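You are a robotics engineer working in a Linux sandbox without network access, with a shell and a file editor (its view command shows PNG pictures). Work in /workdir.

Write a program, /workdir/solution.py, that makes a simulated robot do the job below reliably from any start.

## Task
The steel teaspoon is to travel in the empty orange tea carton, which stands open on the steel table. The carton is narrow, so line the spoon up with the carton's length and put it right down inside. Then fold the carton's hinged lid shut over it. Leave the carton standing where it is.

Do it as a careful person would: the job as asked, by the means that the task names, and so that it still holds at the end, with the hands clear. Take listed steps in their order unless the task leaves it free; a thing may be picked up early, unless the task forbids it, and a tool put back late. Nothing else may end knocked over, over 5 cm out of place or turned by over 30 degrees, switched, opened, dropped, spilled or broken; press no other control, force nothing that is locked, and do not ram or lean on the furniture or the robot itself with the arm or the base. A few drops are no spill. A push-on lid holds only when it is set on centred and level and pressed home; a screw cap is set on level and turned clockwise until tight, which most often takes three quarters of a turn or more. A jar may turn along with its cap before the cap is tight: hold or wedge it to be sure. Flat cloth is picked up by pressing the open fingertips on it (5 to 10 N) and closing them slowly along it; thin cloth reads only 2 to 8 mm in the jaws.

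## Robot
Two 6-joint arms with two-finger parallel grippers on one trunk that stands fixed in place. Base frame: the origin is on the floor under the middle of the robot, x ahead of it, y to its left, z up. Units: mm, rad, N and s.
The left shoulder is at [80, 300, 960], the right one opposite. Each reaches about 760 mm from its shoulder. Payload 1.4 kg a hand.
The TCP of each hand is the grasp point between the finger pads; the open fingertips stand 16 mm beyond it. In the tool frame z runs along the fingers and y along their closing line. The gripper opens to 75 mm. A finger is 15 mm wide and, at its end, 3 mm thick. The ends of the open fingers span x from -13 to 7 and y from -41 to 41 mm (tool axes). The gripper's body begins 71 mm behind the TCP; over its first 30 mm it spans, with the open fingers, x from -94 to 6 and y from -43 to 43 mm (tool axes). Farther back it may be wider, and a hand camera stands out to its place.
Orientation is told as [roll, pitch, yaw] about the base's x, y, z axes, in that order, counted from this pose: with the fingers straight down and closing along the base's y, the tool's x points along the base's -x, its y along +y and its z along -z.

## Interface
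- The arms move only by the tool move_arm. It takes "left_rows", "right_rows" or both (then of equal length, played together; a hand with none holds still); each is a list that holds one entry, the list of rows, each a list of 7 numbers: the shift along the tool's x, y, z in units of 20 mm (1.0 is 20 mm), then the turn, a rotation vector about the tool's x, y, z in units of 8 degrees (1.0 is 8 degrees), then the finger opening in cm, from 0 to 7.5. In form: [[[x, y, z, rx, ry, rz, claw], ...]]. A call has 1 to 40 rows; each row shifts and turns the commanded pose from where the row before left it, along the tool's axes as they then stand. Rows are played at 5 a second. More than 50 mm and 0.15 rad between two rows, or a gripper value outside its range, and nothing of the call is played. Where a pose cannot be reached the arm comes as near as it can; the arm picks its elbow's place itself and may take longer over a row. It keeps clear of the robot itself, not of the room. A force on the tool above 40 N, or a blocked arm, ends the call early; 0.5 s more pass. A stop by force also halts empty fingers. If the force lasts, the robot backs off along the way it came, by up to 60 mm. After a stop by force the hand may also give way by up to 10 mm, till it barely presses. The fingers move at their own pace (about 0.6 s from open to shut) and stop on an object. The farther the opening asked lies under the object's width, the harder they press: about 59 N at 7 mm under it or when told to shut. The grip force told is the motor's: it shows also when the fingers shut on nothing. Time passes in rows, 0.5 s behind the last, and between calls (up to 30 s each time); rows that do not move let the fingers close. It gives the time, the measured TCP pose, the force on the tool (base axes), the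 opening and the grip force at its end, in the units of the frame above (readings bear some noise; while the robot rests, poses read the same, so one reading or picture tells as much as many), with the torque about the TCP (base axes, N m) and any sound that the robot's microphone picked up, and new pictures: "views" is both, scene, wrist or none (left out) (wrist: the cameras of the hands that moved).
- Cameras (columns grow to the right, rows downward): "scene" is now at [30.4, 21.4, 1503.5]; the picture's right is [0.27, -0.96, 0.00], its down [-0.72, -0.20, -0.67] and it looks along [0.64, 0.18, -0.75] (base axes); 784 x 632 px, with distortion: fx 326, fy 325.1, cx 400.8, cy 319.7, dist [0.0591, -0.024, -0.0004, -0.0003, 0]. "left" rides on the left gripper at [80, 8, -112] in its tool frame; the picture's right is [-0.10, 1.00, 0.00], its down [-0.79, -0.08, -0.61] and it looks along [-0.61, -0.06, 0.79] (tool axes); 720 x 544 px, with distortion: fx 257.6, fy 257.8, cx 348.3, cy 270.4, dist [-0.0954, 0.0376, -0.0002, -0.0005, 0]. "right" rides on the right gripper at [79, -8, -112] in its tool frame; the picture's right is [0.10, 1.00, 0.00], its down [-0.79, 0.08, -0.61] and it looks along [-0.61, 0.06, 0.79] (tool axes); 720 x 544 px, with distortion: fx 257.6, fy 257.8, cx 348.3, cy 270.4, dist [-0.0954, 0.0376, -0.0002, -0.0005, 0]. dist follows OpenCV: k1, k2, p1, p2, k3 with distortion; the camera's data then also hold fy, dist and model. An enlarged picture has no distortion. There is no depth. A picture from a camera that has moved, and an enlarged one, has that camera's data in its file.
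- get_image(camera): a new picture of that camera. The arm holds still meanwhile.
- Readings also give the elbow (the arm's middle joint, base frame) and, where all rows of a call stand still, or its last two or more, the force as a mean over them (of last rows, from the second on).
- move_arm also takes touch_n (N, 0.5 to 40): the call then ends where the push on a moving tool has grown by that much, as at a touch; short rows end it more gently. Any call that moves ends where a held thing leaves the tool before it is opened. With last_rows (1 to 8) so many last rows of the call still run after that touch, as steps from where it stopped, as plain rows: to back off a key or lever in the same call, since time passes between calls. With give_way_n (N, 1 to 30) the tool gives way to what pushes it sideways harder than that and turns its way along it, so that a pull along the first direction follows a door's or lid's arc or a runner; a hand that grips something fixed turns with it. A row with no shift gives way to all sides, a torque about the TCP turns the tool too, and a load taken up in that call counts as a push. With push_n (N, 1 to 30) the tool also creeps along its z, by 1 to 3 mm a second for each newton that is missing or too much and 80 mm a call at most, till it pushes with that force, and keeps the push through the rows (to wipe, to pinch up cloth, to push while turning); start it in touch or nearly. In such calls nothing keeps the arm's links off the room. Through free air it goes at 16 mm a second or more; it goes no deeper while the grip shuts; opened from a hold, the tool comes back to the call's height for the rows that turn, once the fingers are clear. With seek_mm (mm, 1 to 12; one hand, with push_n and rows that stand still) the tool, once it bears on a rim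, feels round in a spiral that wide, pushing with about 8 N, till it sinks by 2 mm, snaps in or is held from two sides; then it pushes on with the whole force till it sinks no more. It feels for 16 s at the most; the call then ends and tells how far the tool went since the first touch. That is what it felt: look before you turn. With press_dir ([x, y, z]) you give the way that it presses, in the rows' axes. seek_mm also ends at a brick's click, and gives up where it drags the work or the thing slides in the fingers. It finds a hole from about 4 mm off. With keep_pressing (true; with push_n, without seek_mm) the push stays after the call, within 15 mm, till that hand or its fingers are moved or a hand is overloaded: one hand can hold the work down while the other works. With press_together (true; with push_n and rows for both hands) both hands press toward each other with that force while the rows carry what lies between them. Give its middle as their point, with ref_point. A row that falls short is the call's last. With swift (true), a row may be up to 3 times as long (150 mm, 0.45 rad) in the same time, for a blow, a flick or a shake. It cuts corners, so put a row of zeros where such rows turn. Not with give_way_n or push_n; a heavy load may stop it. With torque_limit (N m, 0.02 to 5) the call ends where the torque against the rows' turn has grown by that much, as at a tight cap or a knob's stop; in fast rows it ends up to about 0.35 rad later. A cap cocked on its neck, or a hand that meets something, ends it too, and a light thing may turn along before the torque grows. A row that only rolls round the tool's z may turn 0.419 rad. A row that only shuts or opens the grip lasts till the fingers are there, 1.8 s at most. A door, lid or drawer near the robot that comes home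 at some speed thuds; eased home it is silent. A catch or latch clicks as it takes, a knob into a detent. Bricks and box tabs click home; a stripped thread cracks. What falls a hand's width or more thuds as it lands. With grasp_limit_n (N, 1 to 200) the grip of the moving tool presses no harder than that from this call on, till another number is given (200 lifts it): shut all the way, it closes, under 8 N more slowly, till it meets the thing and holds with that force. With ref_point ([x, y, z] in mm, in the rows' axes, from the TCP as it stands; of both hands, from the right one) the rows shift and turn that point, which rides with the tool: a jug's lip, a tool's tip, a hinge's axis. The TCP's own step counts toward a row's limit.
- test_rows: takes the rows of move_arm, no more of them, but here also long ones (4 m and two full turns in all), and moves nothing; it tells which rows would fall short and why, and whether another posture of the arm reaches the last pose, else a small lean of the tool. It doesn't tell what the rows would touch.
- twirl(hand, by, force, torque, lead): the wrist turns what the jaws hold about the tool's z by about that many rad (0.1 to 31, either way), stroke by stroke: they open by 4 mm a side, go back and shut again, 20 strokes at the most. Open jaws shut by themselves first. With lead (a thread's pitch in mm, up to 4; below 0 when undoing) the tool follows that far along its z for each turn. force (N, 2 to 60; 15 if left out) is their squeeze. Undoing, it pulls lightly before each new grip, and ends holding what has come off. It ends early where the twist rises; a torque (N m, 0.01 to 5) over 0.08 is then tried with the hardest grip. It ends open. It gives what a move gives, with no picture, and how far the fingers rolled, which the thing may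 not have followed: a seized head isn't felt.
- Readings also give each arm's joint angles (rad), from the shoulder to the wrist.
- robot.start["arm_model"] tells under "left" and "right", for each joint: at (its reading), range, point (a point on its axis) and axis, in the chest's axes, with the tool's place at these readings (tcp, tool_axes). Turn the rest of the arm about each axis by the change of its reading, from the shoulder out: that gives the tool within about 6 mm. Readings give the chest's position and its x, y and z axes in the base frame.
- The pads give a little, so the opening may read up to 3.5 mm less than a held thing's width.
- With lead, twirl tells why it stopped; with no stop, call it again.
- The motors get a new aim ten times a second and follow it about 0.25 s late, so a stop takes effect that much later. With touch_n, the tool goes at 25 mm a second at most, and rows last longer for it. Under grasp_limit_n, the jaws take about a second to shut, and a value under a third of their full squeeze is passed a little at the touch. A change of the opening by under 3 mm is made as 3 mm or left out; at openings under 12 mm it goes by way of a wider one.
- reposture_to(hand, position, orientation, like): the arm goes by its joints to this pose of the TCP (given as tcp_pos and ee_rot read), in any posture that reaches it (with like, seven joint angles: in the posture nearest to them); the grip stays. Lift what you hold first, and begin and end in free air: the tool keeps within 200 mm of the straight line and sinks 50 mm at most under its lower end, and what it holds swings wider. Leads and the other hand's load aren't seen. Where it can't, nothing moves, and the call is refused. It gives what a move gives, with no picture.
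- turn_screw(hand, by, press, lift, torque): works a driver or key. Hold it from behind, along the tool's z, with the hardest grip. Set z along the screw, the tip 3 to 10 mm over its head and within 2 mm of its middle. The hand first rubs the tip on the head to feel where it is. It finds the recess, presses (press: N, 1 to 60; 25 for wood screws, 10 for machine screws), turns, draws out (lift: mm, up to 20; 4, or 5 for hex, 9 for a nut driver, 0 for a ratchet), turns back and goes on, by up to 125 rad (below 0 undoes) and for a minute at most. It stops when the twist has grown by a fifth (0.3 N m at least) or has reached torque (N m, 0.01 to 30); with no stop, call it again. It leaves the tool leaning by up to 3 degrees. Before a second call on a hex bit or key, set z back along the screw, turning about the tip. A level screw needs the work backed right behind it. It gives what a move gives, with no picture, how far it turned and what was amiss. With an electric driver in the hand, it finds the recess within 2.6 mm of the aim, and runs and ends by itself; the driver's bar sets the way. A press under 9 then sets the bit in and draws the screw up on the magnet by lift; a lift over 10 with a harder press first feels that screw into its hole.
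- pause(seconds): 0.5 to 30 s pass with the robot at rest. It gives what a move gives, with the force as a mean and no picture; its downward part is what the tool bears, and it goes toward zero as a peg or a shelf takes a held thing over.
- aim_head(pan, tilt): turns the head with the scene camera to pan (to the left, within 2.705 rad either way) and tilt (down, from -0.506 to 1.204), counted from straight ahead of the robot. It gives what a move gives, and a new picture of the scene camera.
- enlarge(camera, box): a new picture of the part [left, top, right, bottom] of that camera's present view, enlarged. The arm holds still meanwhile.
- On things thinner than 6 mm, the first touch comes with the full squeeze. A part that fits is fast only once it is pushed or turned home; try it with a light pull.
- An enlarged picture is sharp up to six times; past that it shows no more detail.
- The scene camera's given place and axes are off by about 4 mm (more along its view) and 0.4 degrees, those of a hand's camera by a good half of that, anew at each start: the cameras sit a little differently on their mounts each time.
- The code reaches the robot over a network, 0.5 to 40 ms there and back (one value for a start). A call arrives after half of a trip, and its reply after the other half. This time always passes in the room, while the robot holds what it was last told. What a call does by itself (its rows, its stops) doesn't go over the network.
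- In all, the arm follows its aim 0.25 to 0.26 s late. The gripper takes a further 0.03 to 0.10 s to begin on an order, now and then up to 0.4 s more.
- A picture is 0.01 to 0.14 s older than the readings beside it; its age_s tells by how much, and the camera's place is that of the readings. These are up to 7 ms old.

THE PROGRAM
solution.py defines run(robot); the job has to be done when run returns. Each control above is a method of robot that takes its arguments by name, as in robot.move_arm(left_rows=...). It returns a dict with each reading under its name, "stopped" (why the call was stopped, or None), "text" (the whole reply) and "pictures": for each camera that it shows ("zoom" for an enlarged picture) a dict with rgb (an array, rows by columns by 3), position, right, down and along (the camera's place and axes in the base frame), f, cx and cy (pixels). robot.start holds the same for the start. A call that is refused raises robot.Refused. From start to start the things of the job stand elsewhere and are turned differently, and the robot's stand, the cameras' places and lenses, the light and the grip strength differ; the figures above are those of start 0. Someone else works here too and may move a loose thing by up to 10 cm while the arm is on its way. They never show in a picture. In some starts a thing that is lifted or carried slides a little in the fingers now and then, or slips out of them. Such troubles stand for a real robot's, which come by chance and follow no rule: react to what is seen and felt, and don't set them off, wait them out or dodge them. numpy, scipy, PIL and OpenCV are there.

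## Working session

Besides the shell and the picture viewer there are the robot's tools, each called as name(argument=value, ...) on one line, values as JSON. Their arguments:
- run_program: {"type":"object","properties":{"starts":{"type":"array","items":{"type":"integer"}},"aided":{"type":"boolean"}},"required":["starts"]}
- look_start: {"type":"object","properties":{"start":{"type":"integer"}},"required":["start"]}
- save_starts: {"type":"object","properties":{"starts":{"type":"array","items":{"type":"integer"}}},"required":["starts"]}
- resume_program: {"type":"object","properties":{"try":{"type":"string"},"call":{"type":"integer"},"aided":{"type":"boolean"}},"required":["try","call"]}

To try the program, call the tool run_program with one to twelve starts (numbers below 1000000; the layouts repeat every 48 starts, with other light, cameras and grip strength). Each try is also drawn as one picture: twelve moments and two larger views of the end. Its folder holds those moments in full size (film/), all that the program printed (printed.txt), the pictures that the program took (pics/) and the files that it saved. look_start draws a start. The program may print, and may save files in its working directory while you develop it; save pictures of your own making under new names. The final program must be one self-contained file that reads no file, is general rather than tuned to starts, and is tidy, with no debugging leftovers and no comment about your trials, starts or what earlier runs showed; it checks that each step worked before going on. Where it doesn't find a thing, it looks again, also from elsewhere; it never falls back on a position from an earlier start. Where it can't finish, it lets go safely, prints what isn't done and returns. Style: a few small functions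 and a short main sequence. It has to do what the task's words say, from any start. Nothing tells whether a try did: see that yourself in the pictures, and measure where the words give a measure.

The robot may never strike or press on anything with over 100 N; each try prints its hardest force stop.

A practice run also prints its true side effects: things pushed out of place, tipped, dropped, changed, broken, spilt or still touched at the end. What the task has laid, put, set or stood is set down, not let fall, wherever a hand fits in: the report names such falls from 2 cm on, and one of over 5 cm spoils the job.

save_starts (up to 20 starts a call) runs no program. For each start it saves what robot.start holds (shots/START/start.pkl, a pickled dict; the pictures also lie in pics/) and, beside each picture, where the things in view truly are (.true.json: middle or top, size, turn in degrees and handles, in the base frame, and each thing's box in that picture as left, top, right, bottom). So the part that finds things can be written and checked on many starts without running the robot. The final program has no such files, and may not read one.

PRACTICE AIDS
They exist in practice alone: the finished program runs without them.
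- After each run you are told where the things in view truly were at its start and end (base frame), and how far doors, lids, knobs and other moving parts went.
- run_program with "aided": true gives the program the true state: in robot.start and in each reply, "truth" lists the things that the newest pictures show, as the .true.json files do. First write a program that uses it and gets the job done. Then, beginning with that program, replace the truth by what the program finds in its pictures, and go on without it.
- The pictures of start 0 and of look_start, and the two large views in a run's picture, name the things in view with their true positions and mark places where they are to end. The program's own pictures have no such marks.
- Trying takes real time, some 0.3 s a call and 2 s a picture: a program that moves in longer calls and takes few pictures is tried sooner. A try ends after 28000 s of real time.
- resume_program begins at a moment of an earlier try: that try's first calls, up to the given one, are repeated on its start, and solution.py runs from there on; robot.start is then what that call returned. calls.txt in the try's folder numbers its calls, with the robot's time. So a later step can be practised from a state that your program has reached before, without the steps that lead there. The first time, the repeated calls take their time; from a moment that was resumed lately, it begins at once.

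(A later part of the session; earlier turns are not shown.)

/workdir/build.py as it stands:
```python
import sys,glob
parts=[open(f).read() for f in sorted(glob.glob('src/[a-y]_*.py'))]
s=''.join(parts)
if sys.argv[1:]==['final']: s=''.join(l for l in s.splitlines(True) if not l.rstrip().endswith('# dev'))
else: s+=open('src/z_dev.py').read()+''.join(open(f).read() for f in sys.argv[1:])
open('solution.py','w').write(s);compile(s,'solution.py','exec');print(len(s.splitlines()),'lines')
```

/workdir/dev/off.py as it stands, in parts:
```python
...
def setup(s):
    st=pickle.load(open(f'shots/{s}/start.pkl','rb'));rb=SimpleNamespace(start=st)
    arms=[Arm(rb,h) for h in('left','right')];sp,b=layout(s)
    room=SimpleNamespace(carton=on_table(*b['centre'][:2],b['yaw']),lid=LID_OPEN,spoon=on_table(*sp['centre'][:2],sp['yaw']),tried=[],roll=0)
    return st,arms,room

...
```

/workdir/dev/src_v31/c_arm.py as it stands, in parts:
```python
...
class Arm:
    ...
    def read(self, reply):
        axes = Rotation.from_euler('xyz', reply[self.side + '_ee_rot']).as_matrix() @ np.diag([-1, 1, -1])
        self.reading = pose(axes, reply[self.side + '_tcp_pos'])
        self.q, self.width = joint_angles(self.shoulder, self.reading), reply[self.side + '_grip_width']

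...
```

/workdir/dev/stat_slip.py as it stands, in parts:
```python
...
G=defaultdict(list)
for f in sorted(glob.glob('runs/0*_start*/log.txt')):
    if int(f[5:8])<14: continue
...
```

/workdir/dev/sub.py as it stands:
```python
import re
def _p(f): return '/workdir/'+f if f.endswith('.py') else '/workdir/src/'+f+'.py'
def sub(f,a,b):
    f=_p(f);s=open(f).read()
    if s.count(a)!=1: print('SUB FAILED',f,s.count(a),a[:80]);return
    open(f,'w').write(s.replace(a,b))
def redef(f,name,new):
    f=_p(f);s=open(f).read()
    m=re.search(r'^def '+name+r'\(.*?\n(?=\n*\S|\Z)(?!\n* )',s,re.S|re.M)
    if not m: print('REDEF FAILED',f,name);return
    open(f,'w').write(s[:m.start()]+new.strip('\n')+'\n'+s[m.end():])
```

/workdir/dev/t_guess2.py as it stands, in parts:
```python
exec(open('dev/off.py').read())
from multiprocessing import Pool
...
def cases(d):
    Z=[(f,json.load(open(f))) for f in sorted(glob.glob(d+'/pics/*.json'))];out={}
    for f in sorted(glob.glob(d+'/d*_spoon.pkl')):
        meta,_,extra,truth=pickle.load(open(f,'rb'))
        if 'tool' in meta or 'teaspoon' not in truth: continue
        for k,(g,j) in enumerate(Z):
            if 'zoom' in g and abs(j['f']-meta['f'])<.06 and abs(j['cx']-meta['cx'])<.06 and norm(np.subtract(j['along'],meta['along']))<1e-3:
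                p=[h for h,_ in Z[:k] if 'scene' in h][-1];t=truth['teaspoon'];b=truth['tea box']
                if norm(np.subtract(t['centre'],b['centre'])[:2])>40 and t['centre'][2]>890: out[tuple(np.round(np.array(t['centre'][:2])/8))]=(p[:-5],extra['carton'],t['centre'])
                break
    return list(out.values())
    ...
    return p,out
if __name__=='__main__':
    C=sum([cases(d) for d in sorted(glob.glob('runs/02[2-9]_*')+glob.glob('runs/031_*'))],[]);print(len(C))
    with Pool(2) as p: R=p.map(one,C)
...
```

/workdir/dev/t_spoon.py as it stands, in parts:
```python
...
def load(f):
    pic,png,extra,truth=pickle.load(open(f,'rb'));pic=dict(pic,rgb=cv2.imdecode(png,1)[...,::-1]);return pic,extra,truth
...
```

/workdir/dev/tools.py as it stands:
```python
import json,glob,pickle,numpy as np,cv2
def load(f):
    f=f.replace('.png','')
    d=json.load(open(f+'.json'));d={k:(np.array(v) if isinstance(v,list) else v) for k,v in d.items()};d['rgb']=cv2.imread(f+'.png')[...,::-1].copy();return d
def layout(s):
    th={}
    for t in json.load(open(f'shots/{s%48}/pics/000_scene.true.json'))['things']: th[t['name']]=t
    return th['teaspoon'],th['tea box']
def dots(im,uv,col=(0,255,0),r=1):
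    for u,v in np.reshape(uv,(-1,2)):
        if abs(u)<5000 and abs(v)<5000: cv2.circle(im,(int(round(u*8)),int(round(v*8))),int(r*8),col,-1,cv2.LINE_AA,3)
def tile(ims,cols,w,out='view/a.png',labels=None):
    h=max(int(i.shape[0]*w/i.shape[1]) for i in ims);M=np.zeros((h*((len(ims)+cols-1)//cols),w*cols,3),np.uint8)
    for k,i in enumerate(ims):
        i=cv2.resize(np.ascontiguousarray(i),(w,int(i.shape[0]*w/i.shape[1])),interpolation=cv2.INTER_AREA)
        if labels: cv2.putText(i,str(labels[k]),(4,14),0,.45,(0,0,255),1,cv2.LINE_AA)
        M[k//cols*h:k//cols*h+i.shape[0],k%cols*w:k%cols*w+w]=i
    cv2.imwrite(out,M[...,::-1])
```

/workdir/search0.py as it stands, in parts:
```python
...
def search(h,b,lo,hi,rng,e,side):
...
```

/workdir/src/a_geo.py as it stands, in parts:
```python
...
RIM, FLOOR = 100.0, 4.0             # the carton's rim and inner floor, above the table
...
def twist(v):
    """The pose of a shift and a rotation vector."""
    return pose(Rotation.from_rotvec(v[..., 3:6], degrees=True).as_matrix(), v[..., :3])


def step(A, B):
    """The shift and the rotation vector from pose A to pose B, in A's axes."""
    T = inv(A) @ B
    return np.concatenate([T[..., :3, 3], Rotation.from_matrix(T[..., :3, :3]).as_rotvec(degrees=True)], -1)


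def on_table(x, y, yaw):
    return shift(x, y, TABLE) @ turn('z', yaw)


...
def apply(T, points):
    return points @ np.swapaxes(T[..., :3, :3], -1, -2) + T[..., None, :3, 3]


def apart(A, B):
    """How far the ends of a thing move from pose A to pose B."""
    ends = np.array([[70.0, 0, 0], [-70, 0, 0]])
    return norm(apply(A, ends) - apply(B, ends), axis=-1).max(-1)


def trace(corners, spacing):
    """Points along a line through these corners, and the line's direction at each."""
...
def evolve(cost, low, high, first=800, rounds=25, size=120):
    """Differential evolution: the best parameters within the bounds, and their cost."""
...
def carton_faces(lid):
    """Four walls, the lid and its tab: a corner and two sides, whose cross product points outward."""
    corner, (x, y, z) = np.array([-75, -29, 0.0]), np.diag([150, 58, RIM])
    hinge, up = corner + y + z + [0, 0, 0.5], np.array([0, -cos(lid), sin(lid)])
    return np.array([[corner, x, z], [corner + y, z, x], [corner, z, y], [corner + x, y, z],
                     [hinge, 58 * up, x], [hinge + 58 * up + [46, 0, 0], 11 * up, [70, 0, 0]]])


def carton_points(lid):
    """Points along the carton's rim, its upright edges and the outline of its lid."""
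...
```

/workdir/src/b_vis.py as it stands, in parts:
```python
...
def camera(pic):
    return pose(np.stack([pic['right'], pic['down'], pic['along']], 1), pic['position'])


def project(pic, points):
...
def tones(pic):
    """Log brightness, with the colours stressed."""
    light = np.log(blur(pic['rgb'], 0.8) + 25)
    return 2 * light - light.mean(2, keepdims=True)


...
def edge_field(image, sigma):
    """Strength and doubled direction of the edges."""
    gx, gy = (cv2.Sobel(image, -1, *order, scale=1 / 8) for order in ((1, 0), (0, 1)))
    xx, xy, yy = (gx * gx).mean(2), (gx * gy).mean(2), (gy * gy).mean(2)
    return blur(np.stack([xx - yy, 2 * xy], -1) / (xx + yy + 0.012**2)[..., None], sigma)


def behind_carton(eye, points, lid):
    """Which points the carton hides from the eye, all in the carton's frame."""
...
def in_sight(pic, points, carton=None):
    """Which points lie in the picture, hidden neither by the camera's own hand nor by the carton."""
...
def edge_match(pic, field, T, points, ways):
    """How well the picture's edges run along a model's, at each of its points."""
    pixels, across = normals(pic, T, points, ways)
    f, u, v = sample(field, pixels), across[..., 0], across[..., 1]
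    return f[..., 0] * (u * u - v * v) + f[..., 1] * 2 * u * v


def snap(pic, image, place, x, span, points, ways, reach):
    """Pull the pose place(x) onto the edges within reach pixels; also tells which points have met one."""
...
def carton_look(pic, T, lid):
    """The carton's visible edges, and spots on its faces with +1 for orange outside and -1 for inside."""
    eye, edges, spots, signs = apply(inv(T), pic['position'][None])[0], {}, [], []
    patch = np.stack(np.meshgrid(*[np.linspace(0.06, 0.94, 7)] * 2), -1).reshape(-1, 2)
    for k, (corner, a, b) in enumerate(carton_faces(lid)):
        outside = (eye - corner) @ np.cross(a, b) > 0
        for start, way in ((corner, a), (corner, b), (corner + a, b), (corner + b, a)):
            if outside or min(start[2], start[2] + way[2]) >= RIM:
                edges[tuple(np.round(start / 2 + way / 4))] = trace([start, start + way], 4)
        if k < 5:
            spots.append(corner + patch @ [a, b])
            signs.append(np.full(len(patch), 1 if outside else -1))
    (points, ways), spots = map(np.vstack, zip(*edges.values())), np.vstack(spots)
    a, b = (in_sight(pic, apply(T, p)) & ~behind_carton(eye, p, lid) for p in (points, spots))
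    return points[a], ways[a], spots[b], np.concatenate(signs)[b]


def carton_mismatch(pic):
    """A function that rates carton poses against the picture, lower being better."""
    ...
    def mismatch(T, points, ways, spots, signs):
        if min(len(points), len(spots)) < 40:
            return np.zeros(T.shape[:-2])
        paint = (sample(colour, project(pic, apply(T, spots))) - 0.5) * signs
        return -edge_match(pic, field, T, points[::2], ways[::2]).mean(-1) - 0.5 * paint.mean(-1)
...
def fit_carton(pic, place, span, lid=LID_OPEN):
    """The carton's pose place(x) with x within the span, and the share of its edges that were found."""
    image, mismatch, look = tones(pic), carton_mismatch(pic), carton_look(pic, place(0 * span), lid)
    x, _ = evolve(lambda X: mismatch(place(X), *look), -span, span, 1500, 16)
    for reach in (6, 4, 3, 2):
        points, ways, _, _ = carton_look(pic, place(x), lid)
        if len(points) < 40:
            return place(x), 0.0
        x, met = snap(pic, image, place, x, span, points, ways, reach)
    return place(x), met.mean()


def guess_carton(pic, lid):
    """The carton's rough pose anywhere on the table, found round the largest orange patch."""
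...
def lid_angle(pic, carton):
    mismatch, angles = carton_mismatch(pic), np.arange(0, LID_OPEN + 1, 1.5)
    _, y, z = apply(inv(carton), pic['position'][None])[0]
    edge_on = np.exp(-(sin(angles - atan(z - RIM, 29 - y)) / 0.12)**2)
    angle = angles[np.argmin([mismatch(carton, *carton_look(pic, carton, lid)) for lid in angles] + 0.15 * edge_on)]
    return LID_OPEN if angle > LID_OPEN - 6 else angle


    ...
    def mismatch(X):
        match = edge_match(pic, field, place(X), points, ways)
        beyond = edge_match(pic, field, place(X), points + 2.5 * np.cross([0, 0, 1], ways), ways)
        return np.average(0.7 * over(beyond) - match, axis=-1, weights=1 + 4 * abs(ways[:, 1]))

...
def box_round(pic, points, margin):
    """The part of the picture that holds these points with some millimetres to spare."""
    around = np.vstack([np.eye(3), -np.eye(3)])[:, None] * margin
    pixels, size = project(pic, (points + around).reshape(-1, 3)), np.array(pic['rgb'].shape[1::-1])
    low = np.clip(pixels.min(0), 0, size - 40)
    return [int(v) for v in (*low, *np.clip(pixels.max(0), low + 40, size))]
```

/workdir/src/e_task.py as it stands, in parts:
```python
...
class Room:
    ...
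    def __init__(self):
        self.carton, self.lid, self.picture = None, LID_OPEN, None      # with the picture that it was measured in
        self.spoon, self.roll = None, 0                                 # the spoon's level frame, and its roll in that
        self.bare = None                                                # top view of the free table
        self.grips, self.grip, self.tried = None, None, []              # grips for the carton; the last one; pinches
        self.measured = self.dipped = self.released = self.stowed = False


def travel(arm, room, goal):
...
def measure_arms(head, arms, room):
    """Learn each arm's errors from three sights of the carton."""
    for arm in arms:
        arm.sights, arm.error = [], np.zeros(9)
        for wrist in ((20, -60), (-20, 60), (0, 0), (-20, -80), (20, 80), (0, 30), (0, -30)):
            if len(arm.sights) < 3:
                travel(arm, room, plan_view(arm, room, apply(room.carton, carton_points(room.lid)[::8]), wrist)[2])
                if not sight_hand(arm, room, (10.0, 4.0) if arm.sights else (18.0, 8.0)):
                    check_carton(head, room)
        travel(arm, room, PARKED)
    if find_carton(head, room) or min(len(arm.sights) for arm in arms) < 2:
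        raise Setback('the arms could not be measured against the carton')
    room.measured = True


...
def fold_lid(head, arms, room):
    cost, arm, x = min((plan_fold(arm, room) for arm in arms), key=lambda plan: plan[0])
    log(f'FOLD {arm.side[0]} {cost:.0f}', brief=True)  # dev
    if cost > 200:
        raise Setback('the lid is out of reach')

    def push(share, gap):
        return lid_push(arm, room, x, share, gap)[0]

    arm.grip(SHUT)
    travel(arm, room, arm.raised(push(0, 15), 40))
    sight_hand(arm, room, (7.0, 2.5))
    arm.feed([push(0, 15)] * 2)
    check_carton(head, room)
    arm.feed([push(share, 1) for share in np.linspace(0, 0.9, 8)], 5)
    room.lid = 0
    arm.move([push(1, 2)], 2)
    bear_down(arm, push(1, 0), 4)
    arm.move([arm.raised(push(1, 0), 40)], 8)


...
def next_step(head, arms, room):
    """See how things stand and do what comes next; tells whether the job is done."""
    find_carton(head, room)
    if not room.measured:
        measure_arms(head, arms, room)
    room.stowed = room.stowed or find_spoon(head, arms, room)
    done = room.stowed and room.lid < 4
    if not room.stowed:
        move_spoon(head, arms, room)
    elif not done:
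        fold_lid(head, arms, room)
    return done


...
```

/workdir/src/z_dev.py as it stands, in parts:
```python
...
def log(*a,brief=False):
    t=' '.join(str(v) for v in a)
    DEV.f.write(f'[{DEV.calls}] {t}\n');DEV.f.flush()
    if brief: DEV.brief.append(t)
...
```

```bash
cd /workdir && cat > dev/mk_sights.py <<'E'
exec(open('dev/off.py').read())
import re
out=[]
for d in sorted(glob.glob('runs/02[2-9]_*')+glob.glob('runs/03*')):
    Z=[(f,json.load(open(f))) for f in sorted(glob.glob(d+'/pics/*.json'))]
    got={'left':0,'right':0}
    for l in open(d+'/log.txt'):
        if 'moved' in l or 'could not be' in l: break
        m=re.search(r'sight (\w+) o(\d+) q(\S+) (\S+) tool off (\[.*?\])',l)
        if not m: continue
        first=not got[m[1]];q=float(m[4]);got[m[1]]+=q>0.73
        if not first: continue
        meta,_,extra,truth=pickle.load(open(f'{d}/d{m[2]}_sight.pkl','rb'))
        for k,(g,j) in enumerate(Z):
            if 'zoom' in g and abs(j['f']-meta['f'])<.06 and abs(j['cx']-meta['cx'])<.06 and norm(np.subtract(j['position'],meta['position']))<12:
                p=[h for h,_ in Z[:k] if m[1] in h.split('/')[-1]][-1];pic=load(p[:-5]);z={k:np.array(v) if isinstance(v,list) else v for k,v in j.items()}
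                eye=camera(meta)@inv(camera(z))@camera(pic)
                pic=dict(pic,right=eye[:3,0],down=eye[:3,1],along=eye[:3,2],position=eye[:3,3],tool=meta['tool'],opening=meta['opening'],rgb=p)
                out.append(dict(name=d[5:]+' o'+m[2],pic=pic,prior=extra['prior'],T=extra['T'],q=q,lid=extra['lid']));break
pickle.dump(out,open('dev/sights.pkl','wb'));print(len(out),sum(o['q']<0.8 for o in out))
E
python dev/mk_sights.py; cat > dev/t_sight.py <<'E'
exec(open('dev/off.py').read())
from multiprocessing import Pool
S=pickle.load(open('dev/sights.pkl','rb'))
def get(c):
    pic=dict(c['pic']);pic['rgb']=cv2.imread(pic['rgb'])[...,::-1].copy();tool=pic['tool']
    return pic,lambda x: tool @ twist(x) @ inv(tool) @ c['prior']
def ref(c):
    pic,place=get(c);span=np.repeat([30.,9],3);image,mismatch=tones(pic),carton_mismatch(pic);look=carton_look(pic,place(0*span),c['lid']);R=[]
    field=edge_field(image,1.2)
    starts=[step(pic['tool'],c['T']@inv(c['prior'])@pic['tool'])]+[evolve(lambda X: mismatch(place(X), *look), -span, span, 2000, 40)[0] for _ in range(1 if c['q']>0.8 else 12)]
    for x in starts:
        x=np.clip(x,-1.25*span,1.25*span)
        for reach in(6,4,3,2):
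            points,ways,_,_=carton_look(pic,place(x),c['lid'])
            if len(points)<40: break
            x,met=snap(pic,image,place,x,span,points,ways,reach)
        else: R.append((edge_match(pic,field,place(x),points,ways).mean(),met.mean(),mismatch(place(x),*look),mismatch(place(x),*carton_look(pic,place(x),c['lid'])),x))
    R.sort(key=lambda r:-r[0]-r[1]);best=R[0];other=[r for r in R if apart(place(r[4]),place(best[4]))>8]
    return best,other[:1]
if __name__=='__main__':
    with Pool(2) as p: R=p.map(ref,S)
    for c,(b,o) in zip(S,R):
        c['x']=b[4]
        if c['q']<0.8: print(c['name'],c['q'],np.round(b[:4],2),b[4].round(0),[np.round(r[:4],2) for r in o])
    X=np.array([c['x'] for c in S]);print(np.percentile(abs(X),[50,90,100],axis=0).round(1));print(np.corrcoef(X.T).round(2));print(np.percentile([b[0] for b,_ in R],[0,5,50]))
    pickle.dump(S,open('dev/sights.pkl','wb'))
E
time OMP_NUM_THREADS=1 python dev/t_sight.py
```

```text
150 26multiprocessing.pool.RemoteTraceback: 
"""
Traceback (most recent call last):
  File "/workdir/dev/t_sight.py", line 8, in ref
    pic,place=get(c);span=np.repeat([30.,9],3);image,mismatch=tones(pic),carton_mismatch(pic);look=carton_look(pic,place(0*span),c['lid']);R=[]
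              ~~~^^^
  File "/workdir/dev/t_sight.py", line 5, in get
    pic=dict(c['pic']);pic['rgb']=cv2.imread(pic['rgb'])[...,::-1].copy();tool=pic['tool']
                                  ~~~~~~~~~~~~~~~~~~~~~~^^^^^^^^^^
TypeError: 'NoneType' object is not subscriptable
"""

The above exception was the direct cause of the following exception:

Traceback (most recent call last):
  File "/workdir/dev/t_sight.py", line 21, in <module>
    with Pool(2) as p: R=p.map(ref,S)
                         ~~~~~^^^^^^^
TypeError: 'NoneType' object is not subscriptable

real	0m0.343s
user	0m0.313s
sys	0m0.037s
```

```bash
cd /workdir && sed -i "s/cv2.imread(pic\['rgb'\])/cv2.imread(pic['rgb'].replace('.json','.png'))/" dev/t_sight.py && time OMP_NUM_THREADS=1 python dev/t_sight.py
```

```text
022_start17 o02 0.33 [ 0.56  0.52 -0.68 -0.64] [30.  5. 25.  1. -5.  9.] [array([ 0.55,  0.48, -0.69, -0.64])]
022_start24 o05 0.58 [ 0.59  0.69 -0.72 -0.65] [ 0.  9. 11.  6. -6.  4.] [array([ 0.52,  0.67, -0.7 , -0.62])]
022_start8 o02 0.55 [ 0.61  0.65 -0.72 -0.68] [-7. 21. 20.  7. -3.  0.] []
023_start11 o05 0.53 [ 0.62  0.65 -0.67 -0.69] [-12.  20.  10.   7.  -1.   3.] []
023_start41 o05 0.69 [ 0.78  0.91 -0.79 -0.79] [ -4. -22. -20.   6.   2.   1.] [array([ 0.66,  0.8 , -0.76, -0.71])]
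023_start41 o06 0.68 [ 0.59  0.74 -0.71 -0.69] [  4. -11.  19.  -3.  -1.  -2.] [array([ 0.53,  0.79, -0.76, -0.63])]
023_start41 o07 0.5 [ 0.65  0.75 -0.68 -0.64] [10.  6. 23. -1. -4. -0.] [array([ 0.66,  0.69, -0.76, -0.75])]
024_start38 o05 0.55 [ 0.74  0.86 -0.72 -0.71] [ -4. -13. -12.   3.   2.   1.] [array([ 0.61,  0.68, -0.7 , -0.67])]
024_start42 o02 0.65 [ 0.71  0.84 -0.72 -0.73] [-13.  -2.   5.  -0.   2.  -4.] [array([ 0.54,  0.63, -0.71, -0.64])]
024_start42 o03 0.58 [ 0.73  0.8  -0.73 -0.75] [13. -8.  8.  1. -1. -3.] [array([ 0.59,  0.68, -0.69, -0.65])]
024_start42 o04 0.51 [ 0.61  0.67 -0.71 -0.7 ] [ 11. -29.  30.   1.  -1.  -3.] [array([ 0.64,  0.6 , -0.73, -0.75])]
024_start42 o05 0.43 [ 0.6   0.68 -0.64 -0.63] [-15.  36.  32.   4.   1.  -3.] [array([ 0.57,  0.66, -0.68, -0.65])]
025_start42 o02 0.75 [ 0.69  0.82 -0.72 -0.73] [-13.  -2.   5.  -0.   2.  -4.] [array([ 0.55,  0.61, -0.72, -0.65])]
026_start10 o02 0.79 [ 0.73  0.81 -0.74 -0.74] [ 5.  0.  2. -0.  0.  2.] [array([ 0.52,  0.73, -0.68, -0.59])]
026_start6 o05 0.56 [ 0.69  0.76 -0.72 -0.73] [ 5. 10. 39. -5. -3.  2.] [array([ 0.6 ,  0.6 , -0.7 , -0.68])]
029_start44 o05 0.45 [ 0.65  0.62 -0.79 -0.78] [ 13.  17. -13.   7.  -4.   2.] []
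030_start25 o05 0.47 [ 0.62  0.68 -0.74 -0.75] [-5. 26. 29. -1.  1.  1.] []
030_start25 o06 0.56 [ 0.77  0.9  -0.73 -0.76] [-2. 17. -3. -3. -1.  2.] [array([ 0.57,  0.63, -0.71, -0.68])]
031_start72 o06 0.53 [ 0.57  0.74 -0.67 -0.68] [-26.  16.  18.   2.  -0.   2.] [array([ 0.57,  0.72, -0.68, -0.7 ])]
032_start104 o02 0.52 [ 0.57  0.64 -0.66 -0.66] [ 7. 21. 23.  7. -5.  0.] []
032_start104 o03 0.68 [ 0.77  0.95 -0.75 -0.75] [-12.   7. -11.  -4.  -1.  -1.] [array([ 0.55,  0.72, -0.69, -0.63])]
032_start104 o04 0.79 [ 0.69  0.87 -0.73 -0.79] [18. -6. 29. -2. -1.  1.] [array([ 0.64,  0.85, -0.71, -0.74])]
032_start59 o02 0.75 [ 0.72  0.75 -0.7  -0.72] [-2.  2.  7. -2.  3. -0.] [array([ 0.6 ,  0.83, -0.71, -0.64])]
032_start59 o05 0.6 [ 0.71  0.75 -0.77 -0.76] [-0. 17. 34. -3. -3.  6.] []
032_start59 o06 0.51 [ 0.75  0.83 -0.71 -0.71] [-4. 12. -6. -2.  0.  4.] [array([ 0.6 ,  0.69, -0.71, -0.67])]
032_start89 o05 0.44 [ 0.77  0.79 -0.77 -0.69] [-11. -16. -24.   6.   0.   1.] [array([ 0.64,  0.68, -0.75, -0.7 ])]
[[ 5.3  5.7  6.4  1.9  1.1  1.9]
 [12.9 16.2 19.   4.3  2.5  4. ]
 [30.  36.2 38.9  7.1  6.2  9.2]]
[[ 1.   -0.02  0.17 -0.19 -0.21  0.08]
 [-0.02  1.    0.31 -0.33 -0.11 -0.02]
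 [ 0.17  0.31  1.   -0.36 -0.18 -0.14]
 [-0.19 -0.33 -0.36  1.   -0.27  0.31]
 [-0.21 -0.11 -0.18 -0.27  1.   -0.34]
 [ 0.08 -0.02 -0.14  0.31 -0.34  1.  ]]
[0.55710412 0.60966348 0.75416909]
real	1m3.337s
user	1m47.055s
sys	0m4.265s
```

```bash
cd /workdir && cat > /tmp/v.py <<'E'
exec(open('dev/t_sight.py').read().split('def ref')[0])
ims=[];lab=[]
for c in S:
    if c['q']<0.8:
        pic,place=get(c);im=pic['rgb'].copy();T=place(c['x'])
        dots(im,project(pic,apply(T,carton_look(pic,T,105)[0])),r=0.7)
        l,t,r,b=box_round(pic,apply(c['prior'],carton_points(105)),25);cx,cy=(l+r)//2,(t+b)//2;h=150
        ims.append(cv2.getRectSubPix(im,(2*h,2*h),(cx,cy)));lab.append(c['name'])
tile(ims,7,260,labels=lab)
E
python /tmp/v.py
```

```text
(no output)
```

View /workdir/view/a.png

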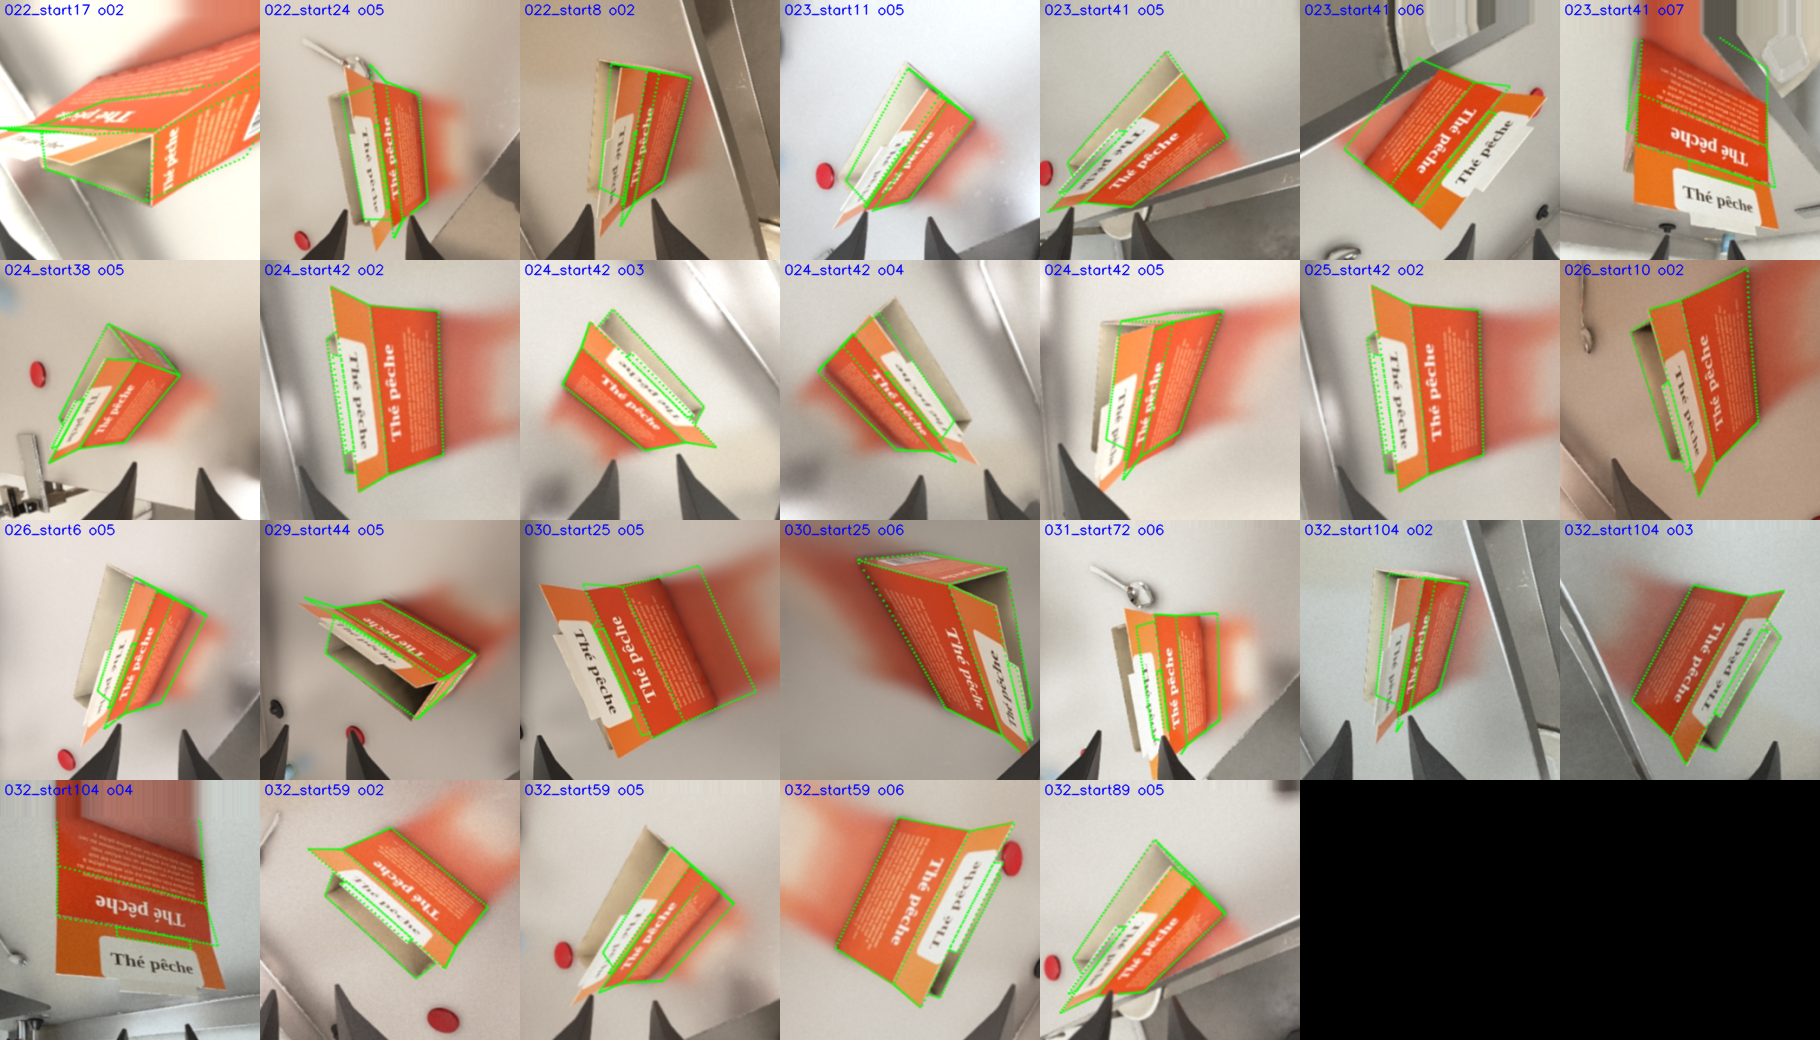

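```bash
cd /workdir && cat > dev/t_sight2.py <<'E'
exec(open('dev/t_sight.py').read().split('def ref')[0])
old_look=carton_look
def mk(label,ring):
  def carton_look(pic, T, lid):
    eye, edges, spots, signs = apply(inv(T), pic['position'][None])[0], {}, [], []
    patch = np.stack(np.meshgrid(*[np.linspace(0.06, 0.94, 7)] * 2), -1).reshape(-1, 2)
    for k, (corner, a, b) in enumerate(carton_faces(lid)):
        outside = (eye - corner) @ np.cross(a, b) > 0
        for start, way in ((corner, a), (corner, b), (corner + a, b), (corner + b, a)):
            if outside or min(start[2], start[2] + way[2]) >= RIM:
                edges[tuple(np.round(start / 2 + way / 4))] = trace([start, start + way], 4)
        if k < 5:
            spots.append(corner + patch @ [a, b])
            lab=(k == 4) & (patch[:, 0] > 0.3) & (abs(patch[:, 1] - 0.54) < 0.31) & label
            signs.append(np.where(outside & ~lab, 1, -1))
    (points, ways), spots = map(np.vstack, zip(*edges.values())), np.vstack(spots)
    a, b = (in_sight(pic, apply(T, p)) & ~behind_carton(eye, p, lid) for p in (points, spots))
    points,ways,spots,signs=points[a], ways[a], spots[b], np.concatenate(signs)[b]
    if ring:
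        P,W=points[::2],ways[::2];side=np.cross(W,P-eye);side*=ring/norm(side,axis=1,keepdims=True)
        R=np.vstack([P+side,P-side]);R=R[(R[:,2]>25)&~behind_carton(eye,eye+(R-eye)*3,lid)&in_sight(pic,apply(T,R))]
        spots,signs=np.vstack([spots,R]),np.r_[signs,-np.ones(len(R))]
    return points,ways,spots,signs
  return carton_look
V=[(False,0,18,8,1500,16),(True,0,18,8,1500,16),(True,6,18,8,1500,16),(True,6,24,7,2500,30),(True,0,24,7,2500,30)]
def one(c):
    global carton_look
    pic,place=get(c);out=[];field=edge_field(tones(pic),1.2)
    for label,ring,s,r,first,rounds in V:
        carton_look=mk(label,ring);span=np.repeat([s,r],3)*1.0;lid=105
        image, mismatch, look = tones(pic), carton_mismatch(pic), carton_look(pic, place(0 * span), lid)
        x, _ = evolve(lambda X: mismatch(place(X), *look), -span, span, first, rounds)
        for reach in (6, 4, 3, 2):
            points, ways, _, _ = carton_look(pic, place(x), lid)
            x, met = snap(pic, image, place, x, span, points, ways, reach)
        out.append((edge_match(pic,field,place(x),points,ways).mean(),met.mean(),x))
    return out
if __name__=='__main__':
    with Pool(2) as p: R=p.map(one,S)
    bad=np.zeros(len(V),int)
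    for c,o in zip(S,R):
        _,place=get(c);best=max(o,key=lambda r:r[0]+r[1]);off=[apart(place(r[2]),place(best[2])) for r in o];bad+=np.array(off)>8
        if max(off)>8 or c['q']<0.8: print(c['name'],c['q'],' | '.join(f"{r[0]:.2f} {r[1]:.2f}{'*' if d>8 else ' '}" for r,d in zip(o,off)),best[2].round(0))
        c['x']=best[2]
    print(bad);pickle.dump(S,open('dev/sights.pkl','wb'))
E
time OMP_NUM_THREADS=1 python dev/t_sight2.py; python /tmp/v.py
```

```text
022_start17 o02 0.33 0.55 0.48* | 0.68 0.82  | 0.68 0.81  | 0.68 0.81  | 0.68 0.82  [  4. -13.  -3.   2.  -1.  -2.]
022_start24 o05 0.58 0.72 0.75  | 0.72 0.75  | 0.72 0.75  | 0.72 0.75  | 0.72 0.75  [ -8. -12.  -8.   3.  -3.   3.]
022_start8 o02 0.55 0.73 0.86  | 0.73 0.86  | 0.73 0.86  | 0.73 0.85  | 0.73 0.85  [-3. -5. -3.  2. -3.  1.]
023_start11 o05 0.53 0.63 0.62* | 0.72 0.91  | 0.72 0.91  | 0.72 0.92  | 0.72 0.92  [-8. -1. -7.  2. -1.  5.]
023_start41 o05 0.69 0.65 0.79* | 0.78 0.91  | 0.78 0.90  | 0.78 0.91  | 0.78 0.90  [ -4. -22. -20.   6.   2.   1.]
023_start41 o06 0.68 0.53 0.79* | 0.74 0.80  | 0.74 0.79  | 0.74 0.80  | 0.74 0.79  [  0.  22. -11.  -4.  -2.  -2.]
023_start41 o07 0.5 0.61 0.65* | 0.75 0.80  | 0.48 0.54* | 0.75 0.80  | 0.75 0.79  [-24.  12. -11.   1.  -5.  -1.]
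024_start38 o05 0.55 0.60 0.53* | 0.74 0.87  | 0.74 0.87  | 0.74 0.87  | 0.74 0.87  [ -4. -13. -12.   3.   2.   1.]
024_start42 o02 0.65 0.71 0.84  | 0.71 0.84  | 0.71 0.84  | 0.71 0.84  | 0.71 0.84  [-13.  -2.   5.  -0.   2.  -4.]
024_start42 o03 0.58 0.73 0.80  | 0.73 0.80  | 0.73 0.80  | 0.73 0.79  | 0.73 0.80  [13. -8.  8.  0. -1. -3.]
024_start42 o04 0.51 0.62 0.62  | 0.72 0.78  | 0.72 0.79  | 0.73 0.77  | 0.72 0.79  [17. -7.  5.  0. -1. -4.]
024_start42 o05 0.43 0.56 0.52* | 0.73 0.77  | 0.73 0.77  | 0.73 0.78  | 0.73 0.78  [-14.  -4.   9.  -0.   1.  -3.]
024_start42 o06 0.93 0.45 0.52* | 0.74 0.79  | 0.74 0.80  | 0.74 0.79  | 0.74 0.79  [16. -2.  2.  1. -1. -3.]
025_start42 o02 0.75 0.69 0.82  | 0.69 0.82  | 0.69 0.82  | 0.69 0.82  | 0.69 0.82  [-13.  -2.   5.  -0.   2.  -4.]
026_start10 o02 0.79 0.73 0.80  | 0.73 0.80  | 0.73 0.80  | 0.73 0.81  | 0.73 0.81  [ 5.  0.  2. -0.  0.  2.]
026_start6 o02 0.89 0.49 0.74* | 0.72 0.85  | 0.72 0.85  | 0.72 0.84  | 0.73 0.84  [  9. -11.  -4.   3.  -1.   5.]
026_start6 o05 0.56 0.74 0.83  | 0.74 0.82  | 0.75 0.81  | 0.74 0.82  | 0.74 0.81  [ 5.  0. -2. -0. -1.  2.]
029_start44 o05 0.45 0.78 0.94  | 0.78 0.93  | 0.78 0.92  | 0.78 0.92  | 0.78 0.94  [ 2. -4. -7.  1. -2. -0.]
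030_start25 o05 0.47 0.58 0.60* | 0.74 0.92  | 0.73 0.92  | 0.73 0.92  | 0.74 0.92  [ -6. -12.  -3.   3.  -1.   4.]
030_start25 o06 0.56 0.58 0.62* | 0.77 0.89  | 0.77 0.89  | 0.77 0.90  | 0.77 0.88  [-2. 17. -3. -3. -1.  2.]
031_start72 o06 0.53 0.58 0.76* | 0.70 0.82  | 0.70 0.82  | 0.70 0.82  | 0.70 0.82  [-16. -18.  -4.  -0.  -4.   2.]
031_start72 o07 0.81 0.48 0.58* | 0.74 0.68  | 0.74 0.68  | 0.74 0.68  | 0.74 0.67  [  7.  19. -12.  -5.  -1.  -1.]
032_start104 o02 0.52 0.60 0.63* | 0.65 0.80* | 0.73 0.91  | 0.73 0.93  | 0.68 0.79  [ 5. -7. -3.  2. -2.  2.]
032_start104 o03 0.68 0.77 0.94  | 0.77 0.95  | 0.77 0.94  | 0.77 0.95  | 0.77 0.94  [-12.   7. -11.  -4.  -1.  -1.]
032_start104 o04 0.79 0.72 0.79* | 0.72 0.86  | 0.72 0.87  | 0.72 0.87  | 0.72 0.87  [-11.  -4.  -6.  -1.  -3.   0.]
032_start59 o02 0.75 0.72 0.75  | 0.72 0.76  | 0.72 0.75  | 0.72 0.75  | 0.72 0.71  [-2.  2.  7. -2.  3. -0.]
032_start59 o05 0.6 0.67 0.65* | 0.75 0.68  | 0.75 0.68  | 0.75 0.68  | 0.75 0.69  [ 2. -2. -6.  2. -1.  5.]
032_start59 o06 0.51 0.50 0.63* | 0.75 0.83  | 0.75 0.82  | 0.75 0.82  | 0.75 0.83  [-4. 12. -6. -2.  0.  4.]
032_start89 o02 0.93 0.58 0.77* | 0.74 0.80  | 0.73 0.82  | 0.73 0.81  | 0.74 0.80  [ 6. -2. -4.  0. -2.  1.]
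032_start89 o05 0.44 0.67 0.73* | 0.77 0.79  | 0.77 0.79  | 0.77 0.80  | 0.77 0.79  [-11. -16. -24.   6.   0.   1.]
032_start89 o06 0.84 0.48 0.54* | 0.75 0.83  | 0.74 0.72  | 0.75 0.82  | 0.75 0.82  [ 12.  21. -16.  -5.  -0.  -2.]
[20  1  1  0  0]
real	1m17.195s
user	2m27.496s
sys	0m3.019s
```

View /workdir/view/a.png

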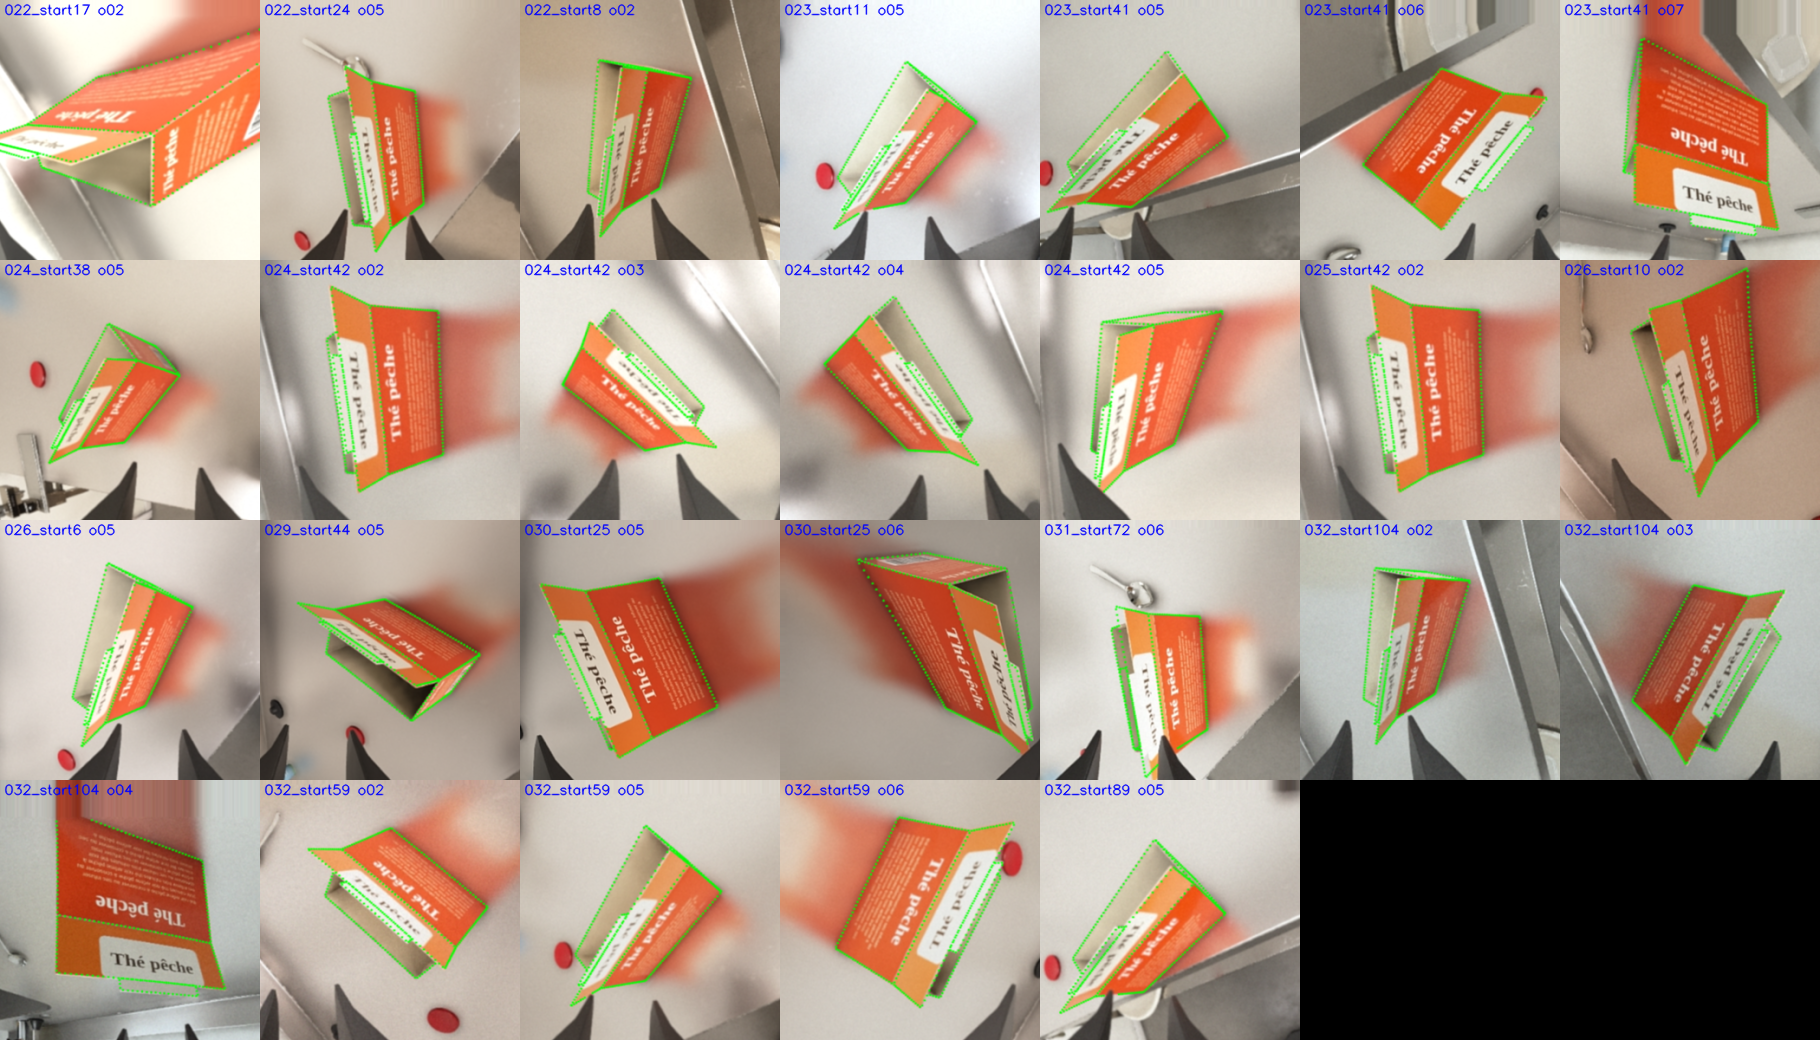

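```bash
cd /workdir && cat > /tmp/ed3.py <<'E'
exec(open('dev/sub.py').read())
sub('b_vis','''"""The carton's visible edges, and spots on its faces with +1 for orange outside and -1 for inside."""''',
'''"""The carton's visible edges, and spots on its faces with +1 for orange and -1 for its inside and its label."""''')
sub('b_vis',"""    for k, (corner, a, b) in enumerate(carton_faces(lid)):
        outside""","""    label = (patch[:, 0] > 0.3) & (abs(patch[:, 1] - 0.54) < 0.31)
    for k, (corner, a, b) in enumerate(carton_faces(lid)):
        outside""")
sub('b_vis',"signs.append(np.full(len(patch), 1 if outside else -1))","signs.append(np.where(outside & ~(label & (k == 4)), 1, -1))")
sub('b_vis',"-span, span, 1500, 16)\n    for reach in (6","-span, span, 2500, 30)\n    for reach in (6")
sub('e_task',"(10.0, 4.0) if arm.sights else (18.0, 8.0)","(12.0, 4.0) if arm.sights else (24.0, 7.0)")
sub('e_task',"""        self.measured = self.dipped = self.released = self.stowed = False
""","""        self.measured = self.dipped = self.released = self.stowed = False
        self.folds = 0
""")
sub('e_task',"    room.lid = 0\n","    room.lid, room.folds = 0, room.folds + 1\n")
sub('e_task',"done = room.stowed and room.lid < 4","done = room.stowed and room.lid < 1 + room.folds * 1.2")
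E
python /tmp/ed3.py; cat dev/t_lid.py | head -40
```

```text
exec(open('dev/t_spoon.py').read().split("if __name__")[0])
def onel(f):
    pic,extra,truth=load(f)
    if 'tea box' not in truth or apart(tp(truth['tea box']),extra['T'])>25: return
    t=truth['tea box lid'];return f[5:-11],lid_angle(pic,extra['T']),{k:v for k,v in t.items() if 'turn' in k or 'at'==k or 'pos' in k or 'angle' in k or 'open' in k}
F=[]
for d in sorted(glob.glob('runs/0[12][0-9]_start*')):
    g=sorted(glob.glob(d+'/d*_carton.pkl'));F+=g[:1]+g[-1:]
print(load(F[-1])[2]['tea box lid'])
with Pool(2) as p: print([r for r in p.map(onel,F) if r])
```

```bash
cd /workdir && cat > dev/t_lid2.py <<'E'
exec(open('dev/off.py').read())
from multiprocessing import Pool
import re
def ld(f):
    meta,png,extra,truth=pickle.load(open(f,'rb'));return dict(meta,rgb=cv2.imdecode(png,1)[...,::-1].copy()),extra,truth
def onel(f):
    pic,extra,truth=ld(f)
    if 'tea box lid' not in truth: return
    t=truth['tea box lid'];b=truth['tea box']
    if apart(on_table(*b['centre'][:2],b['yaw']),extra['T'])>25: return
    return f[5:-11],float(lid_angle(pic,extra['T'])),float(extra['lid']),t
def oneg(s):
    st,arms,room=setup(s);pic=st['pictures']['scene'];return s,round(float(apart(guess_carton(pic,105),room.carton)))
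F=[]
for d in sorted(glob.glob('runs/02[1-9]_start*')+glob.glob('runs/03*')):
    g=sorted(glob.glob(d+'/d*_carton.pkl'));F+=g[:1]+g[-1:]
with Pool(2) as p:
    R=[r for r in p.map(onel,F) if r];print(R[-1][3])
    key=[k for k,v in R[-1][3].items() if 'joint' in k or 'value' in k or 'at'==k or 'turn' in k]
    print(key,[(r[1],r[2]) for r in R if r[1]<105 or r[2]<105].__len__())
    from collections import Counter
    print(Counter((r[1],r[2],str([r[3][k] for k in key])) for r in R))
    print(p.map(oneg,range(48)))
E
time OMP_NUM_THREADS=1 python dev/t_lid2.py
```

```text
{'name': 'tea box lid', 'centre': [551.0, 142.0, 1005.0], 'handles': [[580.0, 157.0, 1005.0]], 'moves': 'turns', 'axis': [0.3, -0.95, 0.0], 'pivot': [520.0, 132.0, 1005.0], 'now': -0.0, 'shut_open': [0.0, 105.0]}
[] 52
Counter({(105.0, 105.0, '[]'): 82, (0.0, 0.0, '[]'): 29, (1.5, 1.5, '[]'): 21, (3.0, 3.0, '[]'): 2})
[(0, 8), (1, 3), (2, 6), (3, 9), (4, 8), (5, 6), (6, 4), (7, 4), (8, 9), (9, 6), (10, 5), (11, 7), (12, 8), (13, 3), (14, 13), (15, 3), (16, 2), (17, 6), (18, 3), (19, 5), (20, 7), (21, 3), (22, 8), (23, 2), (24, 7), (25, 10), (26, 2), (27, 11), (28, 9), (29, 11), (30, 11), (31, 12), (32, 3), (33, 7), (34, 6), (35, 5), (36, 6), (37, 4), (38, 118), (39, 4), (40, 8), (41, 1), (42, 7), (43, 7), (44, 3), (45, 6), (46, 7), (47, 11)]
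real	0m39.655s
user	1m15.707s
sys	0m1.842s
```

```bash
cd /workdir && cat > /tmp/g.py <<'E'
exec(open('dev/off.py').read())
from multiprocessing import Pool
def one(d):
    s=int(d.split('start')[1]);st,arms,room=setup(s%48)
    f=[f for f in sorted(glob.glob(d+'/pics/*_scene.png')) if '000_' not in f][0];pic=load(f)
    meta,_,extra,truth=pickle.load(open(sorted(glob.glob(d+'/d*_carton.pkl'))[0],'rb'))
    return d[5:],[round(float(apart(guess_carton(pic,105),extra['T']))) for _ in range(2)]
with Pool(2) as p:
    R=p.map(one,sorted(glob.glob('runs/02[2-9]_start*')+glob.glob('runs/03*')));print(len(R),[r for r in R if max(r[1])>12])
st,arms,room=setup(38);pic=st['pictures']['scene'];im=pic['rgb'].copy();T=guess_carton(pic,105);print(apart(T,room.carton));dots(im,project(pic,apply(T,carton_points(105))),r=.7);tile([im],1,784)
E
OMP_NUM_THREADS=1 python /tmp/g.py
```

```text
64 [('031_start56', [13, 13])]
118.36729731403624
```

View /workdir/view/a.png

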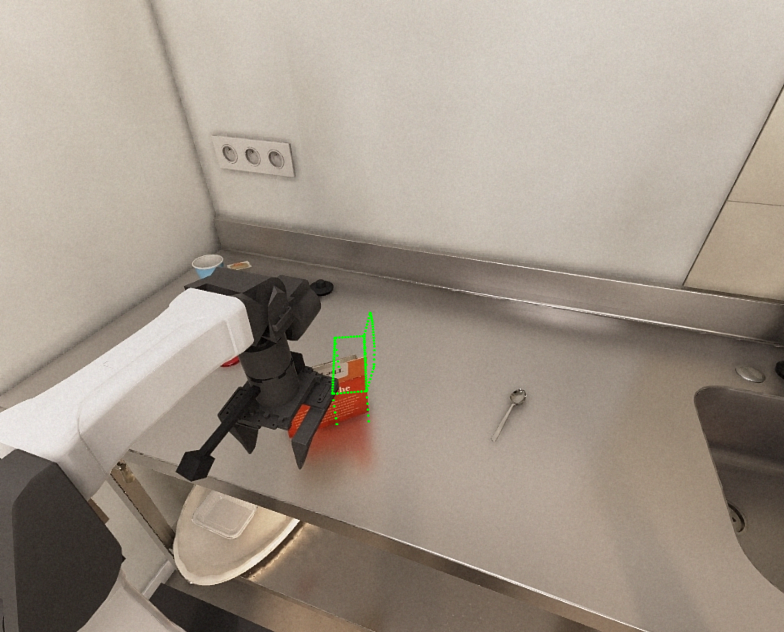

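```bash
cd /workdir && python build.py
```

```text
1384 lines
```

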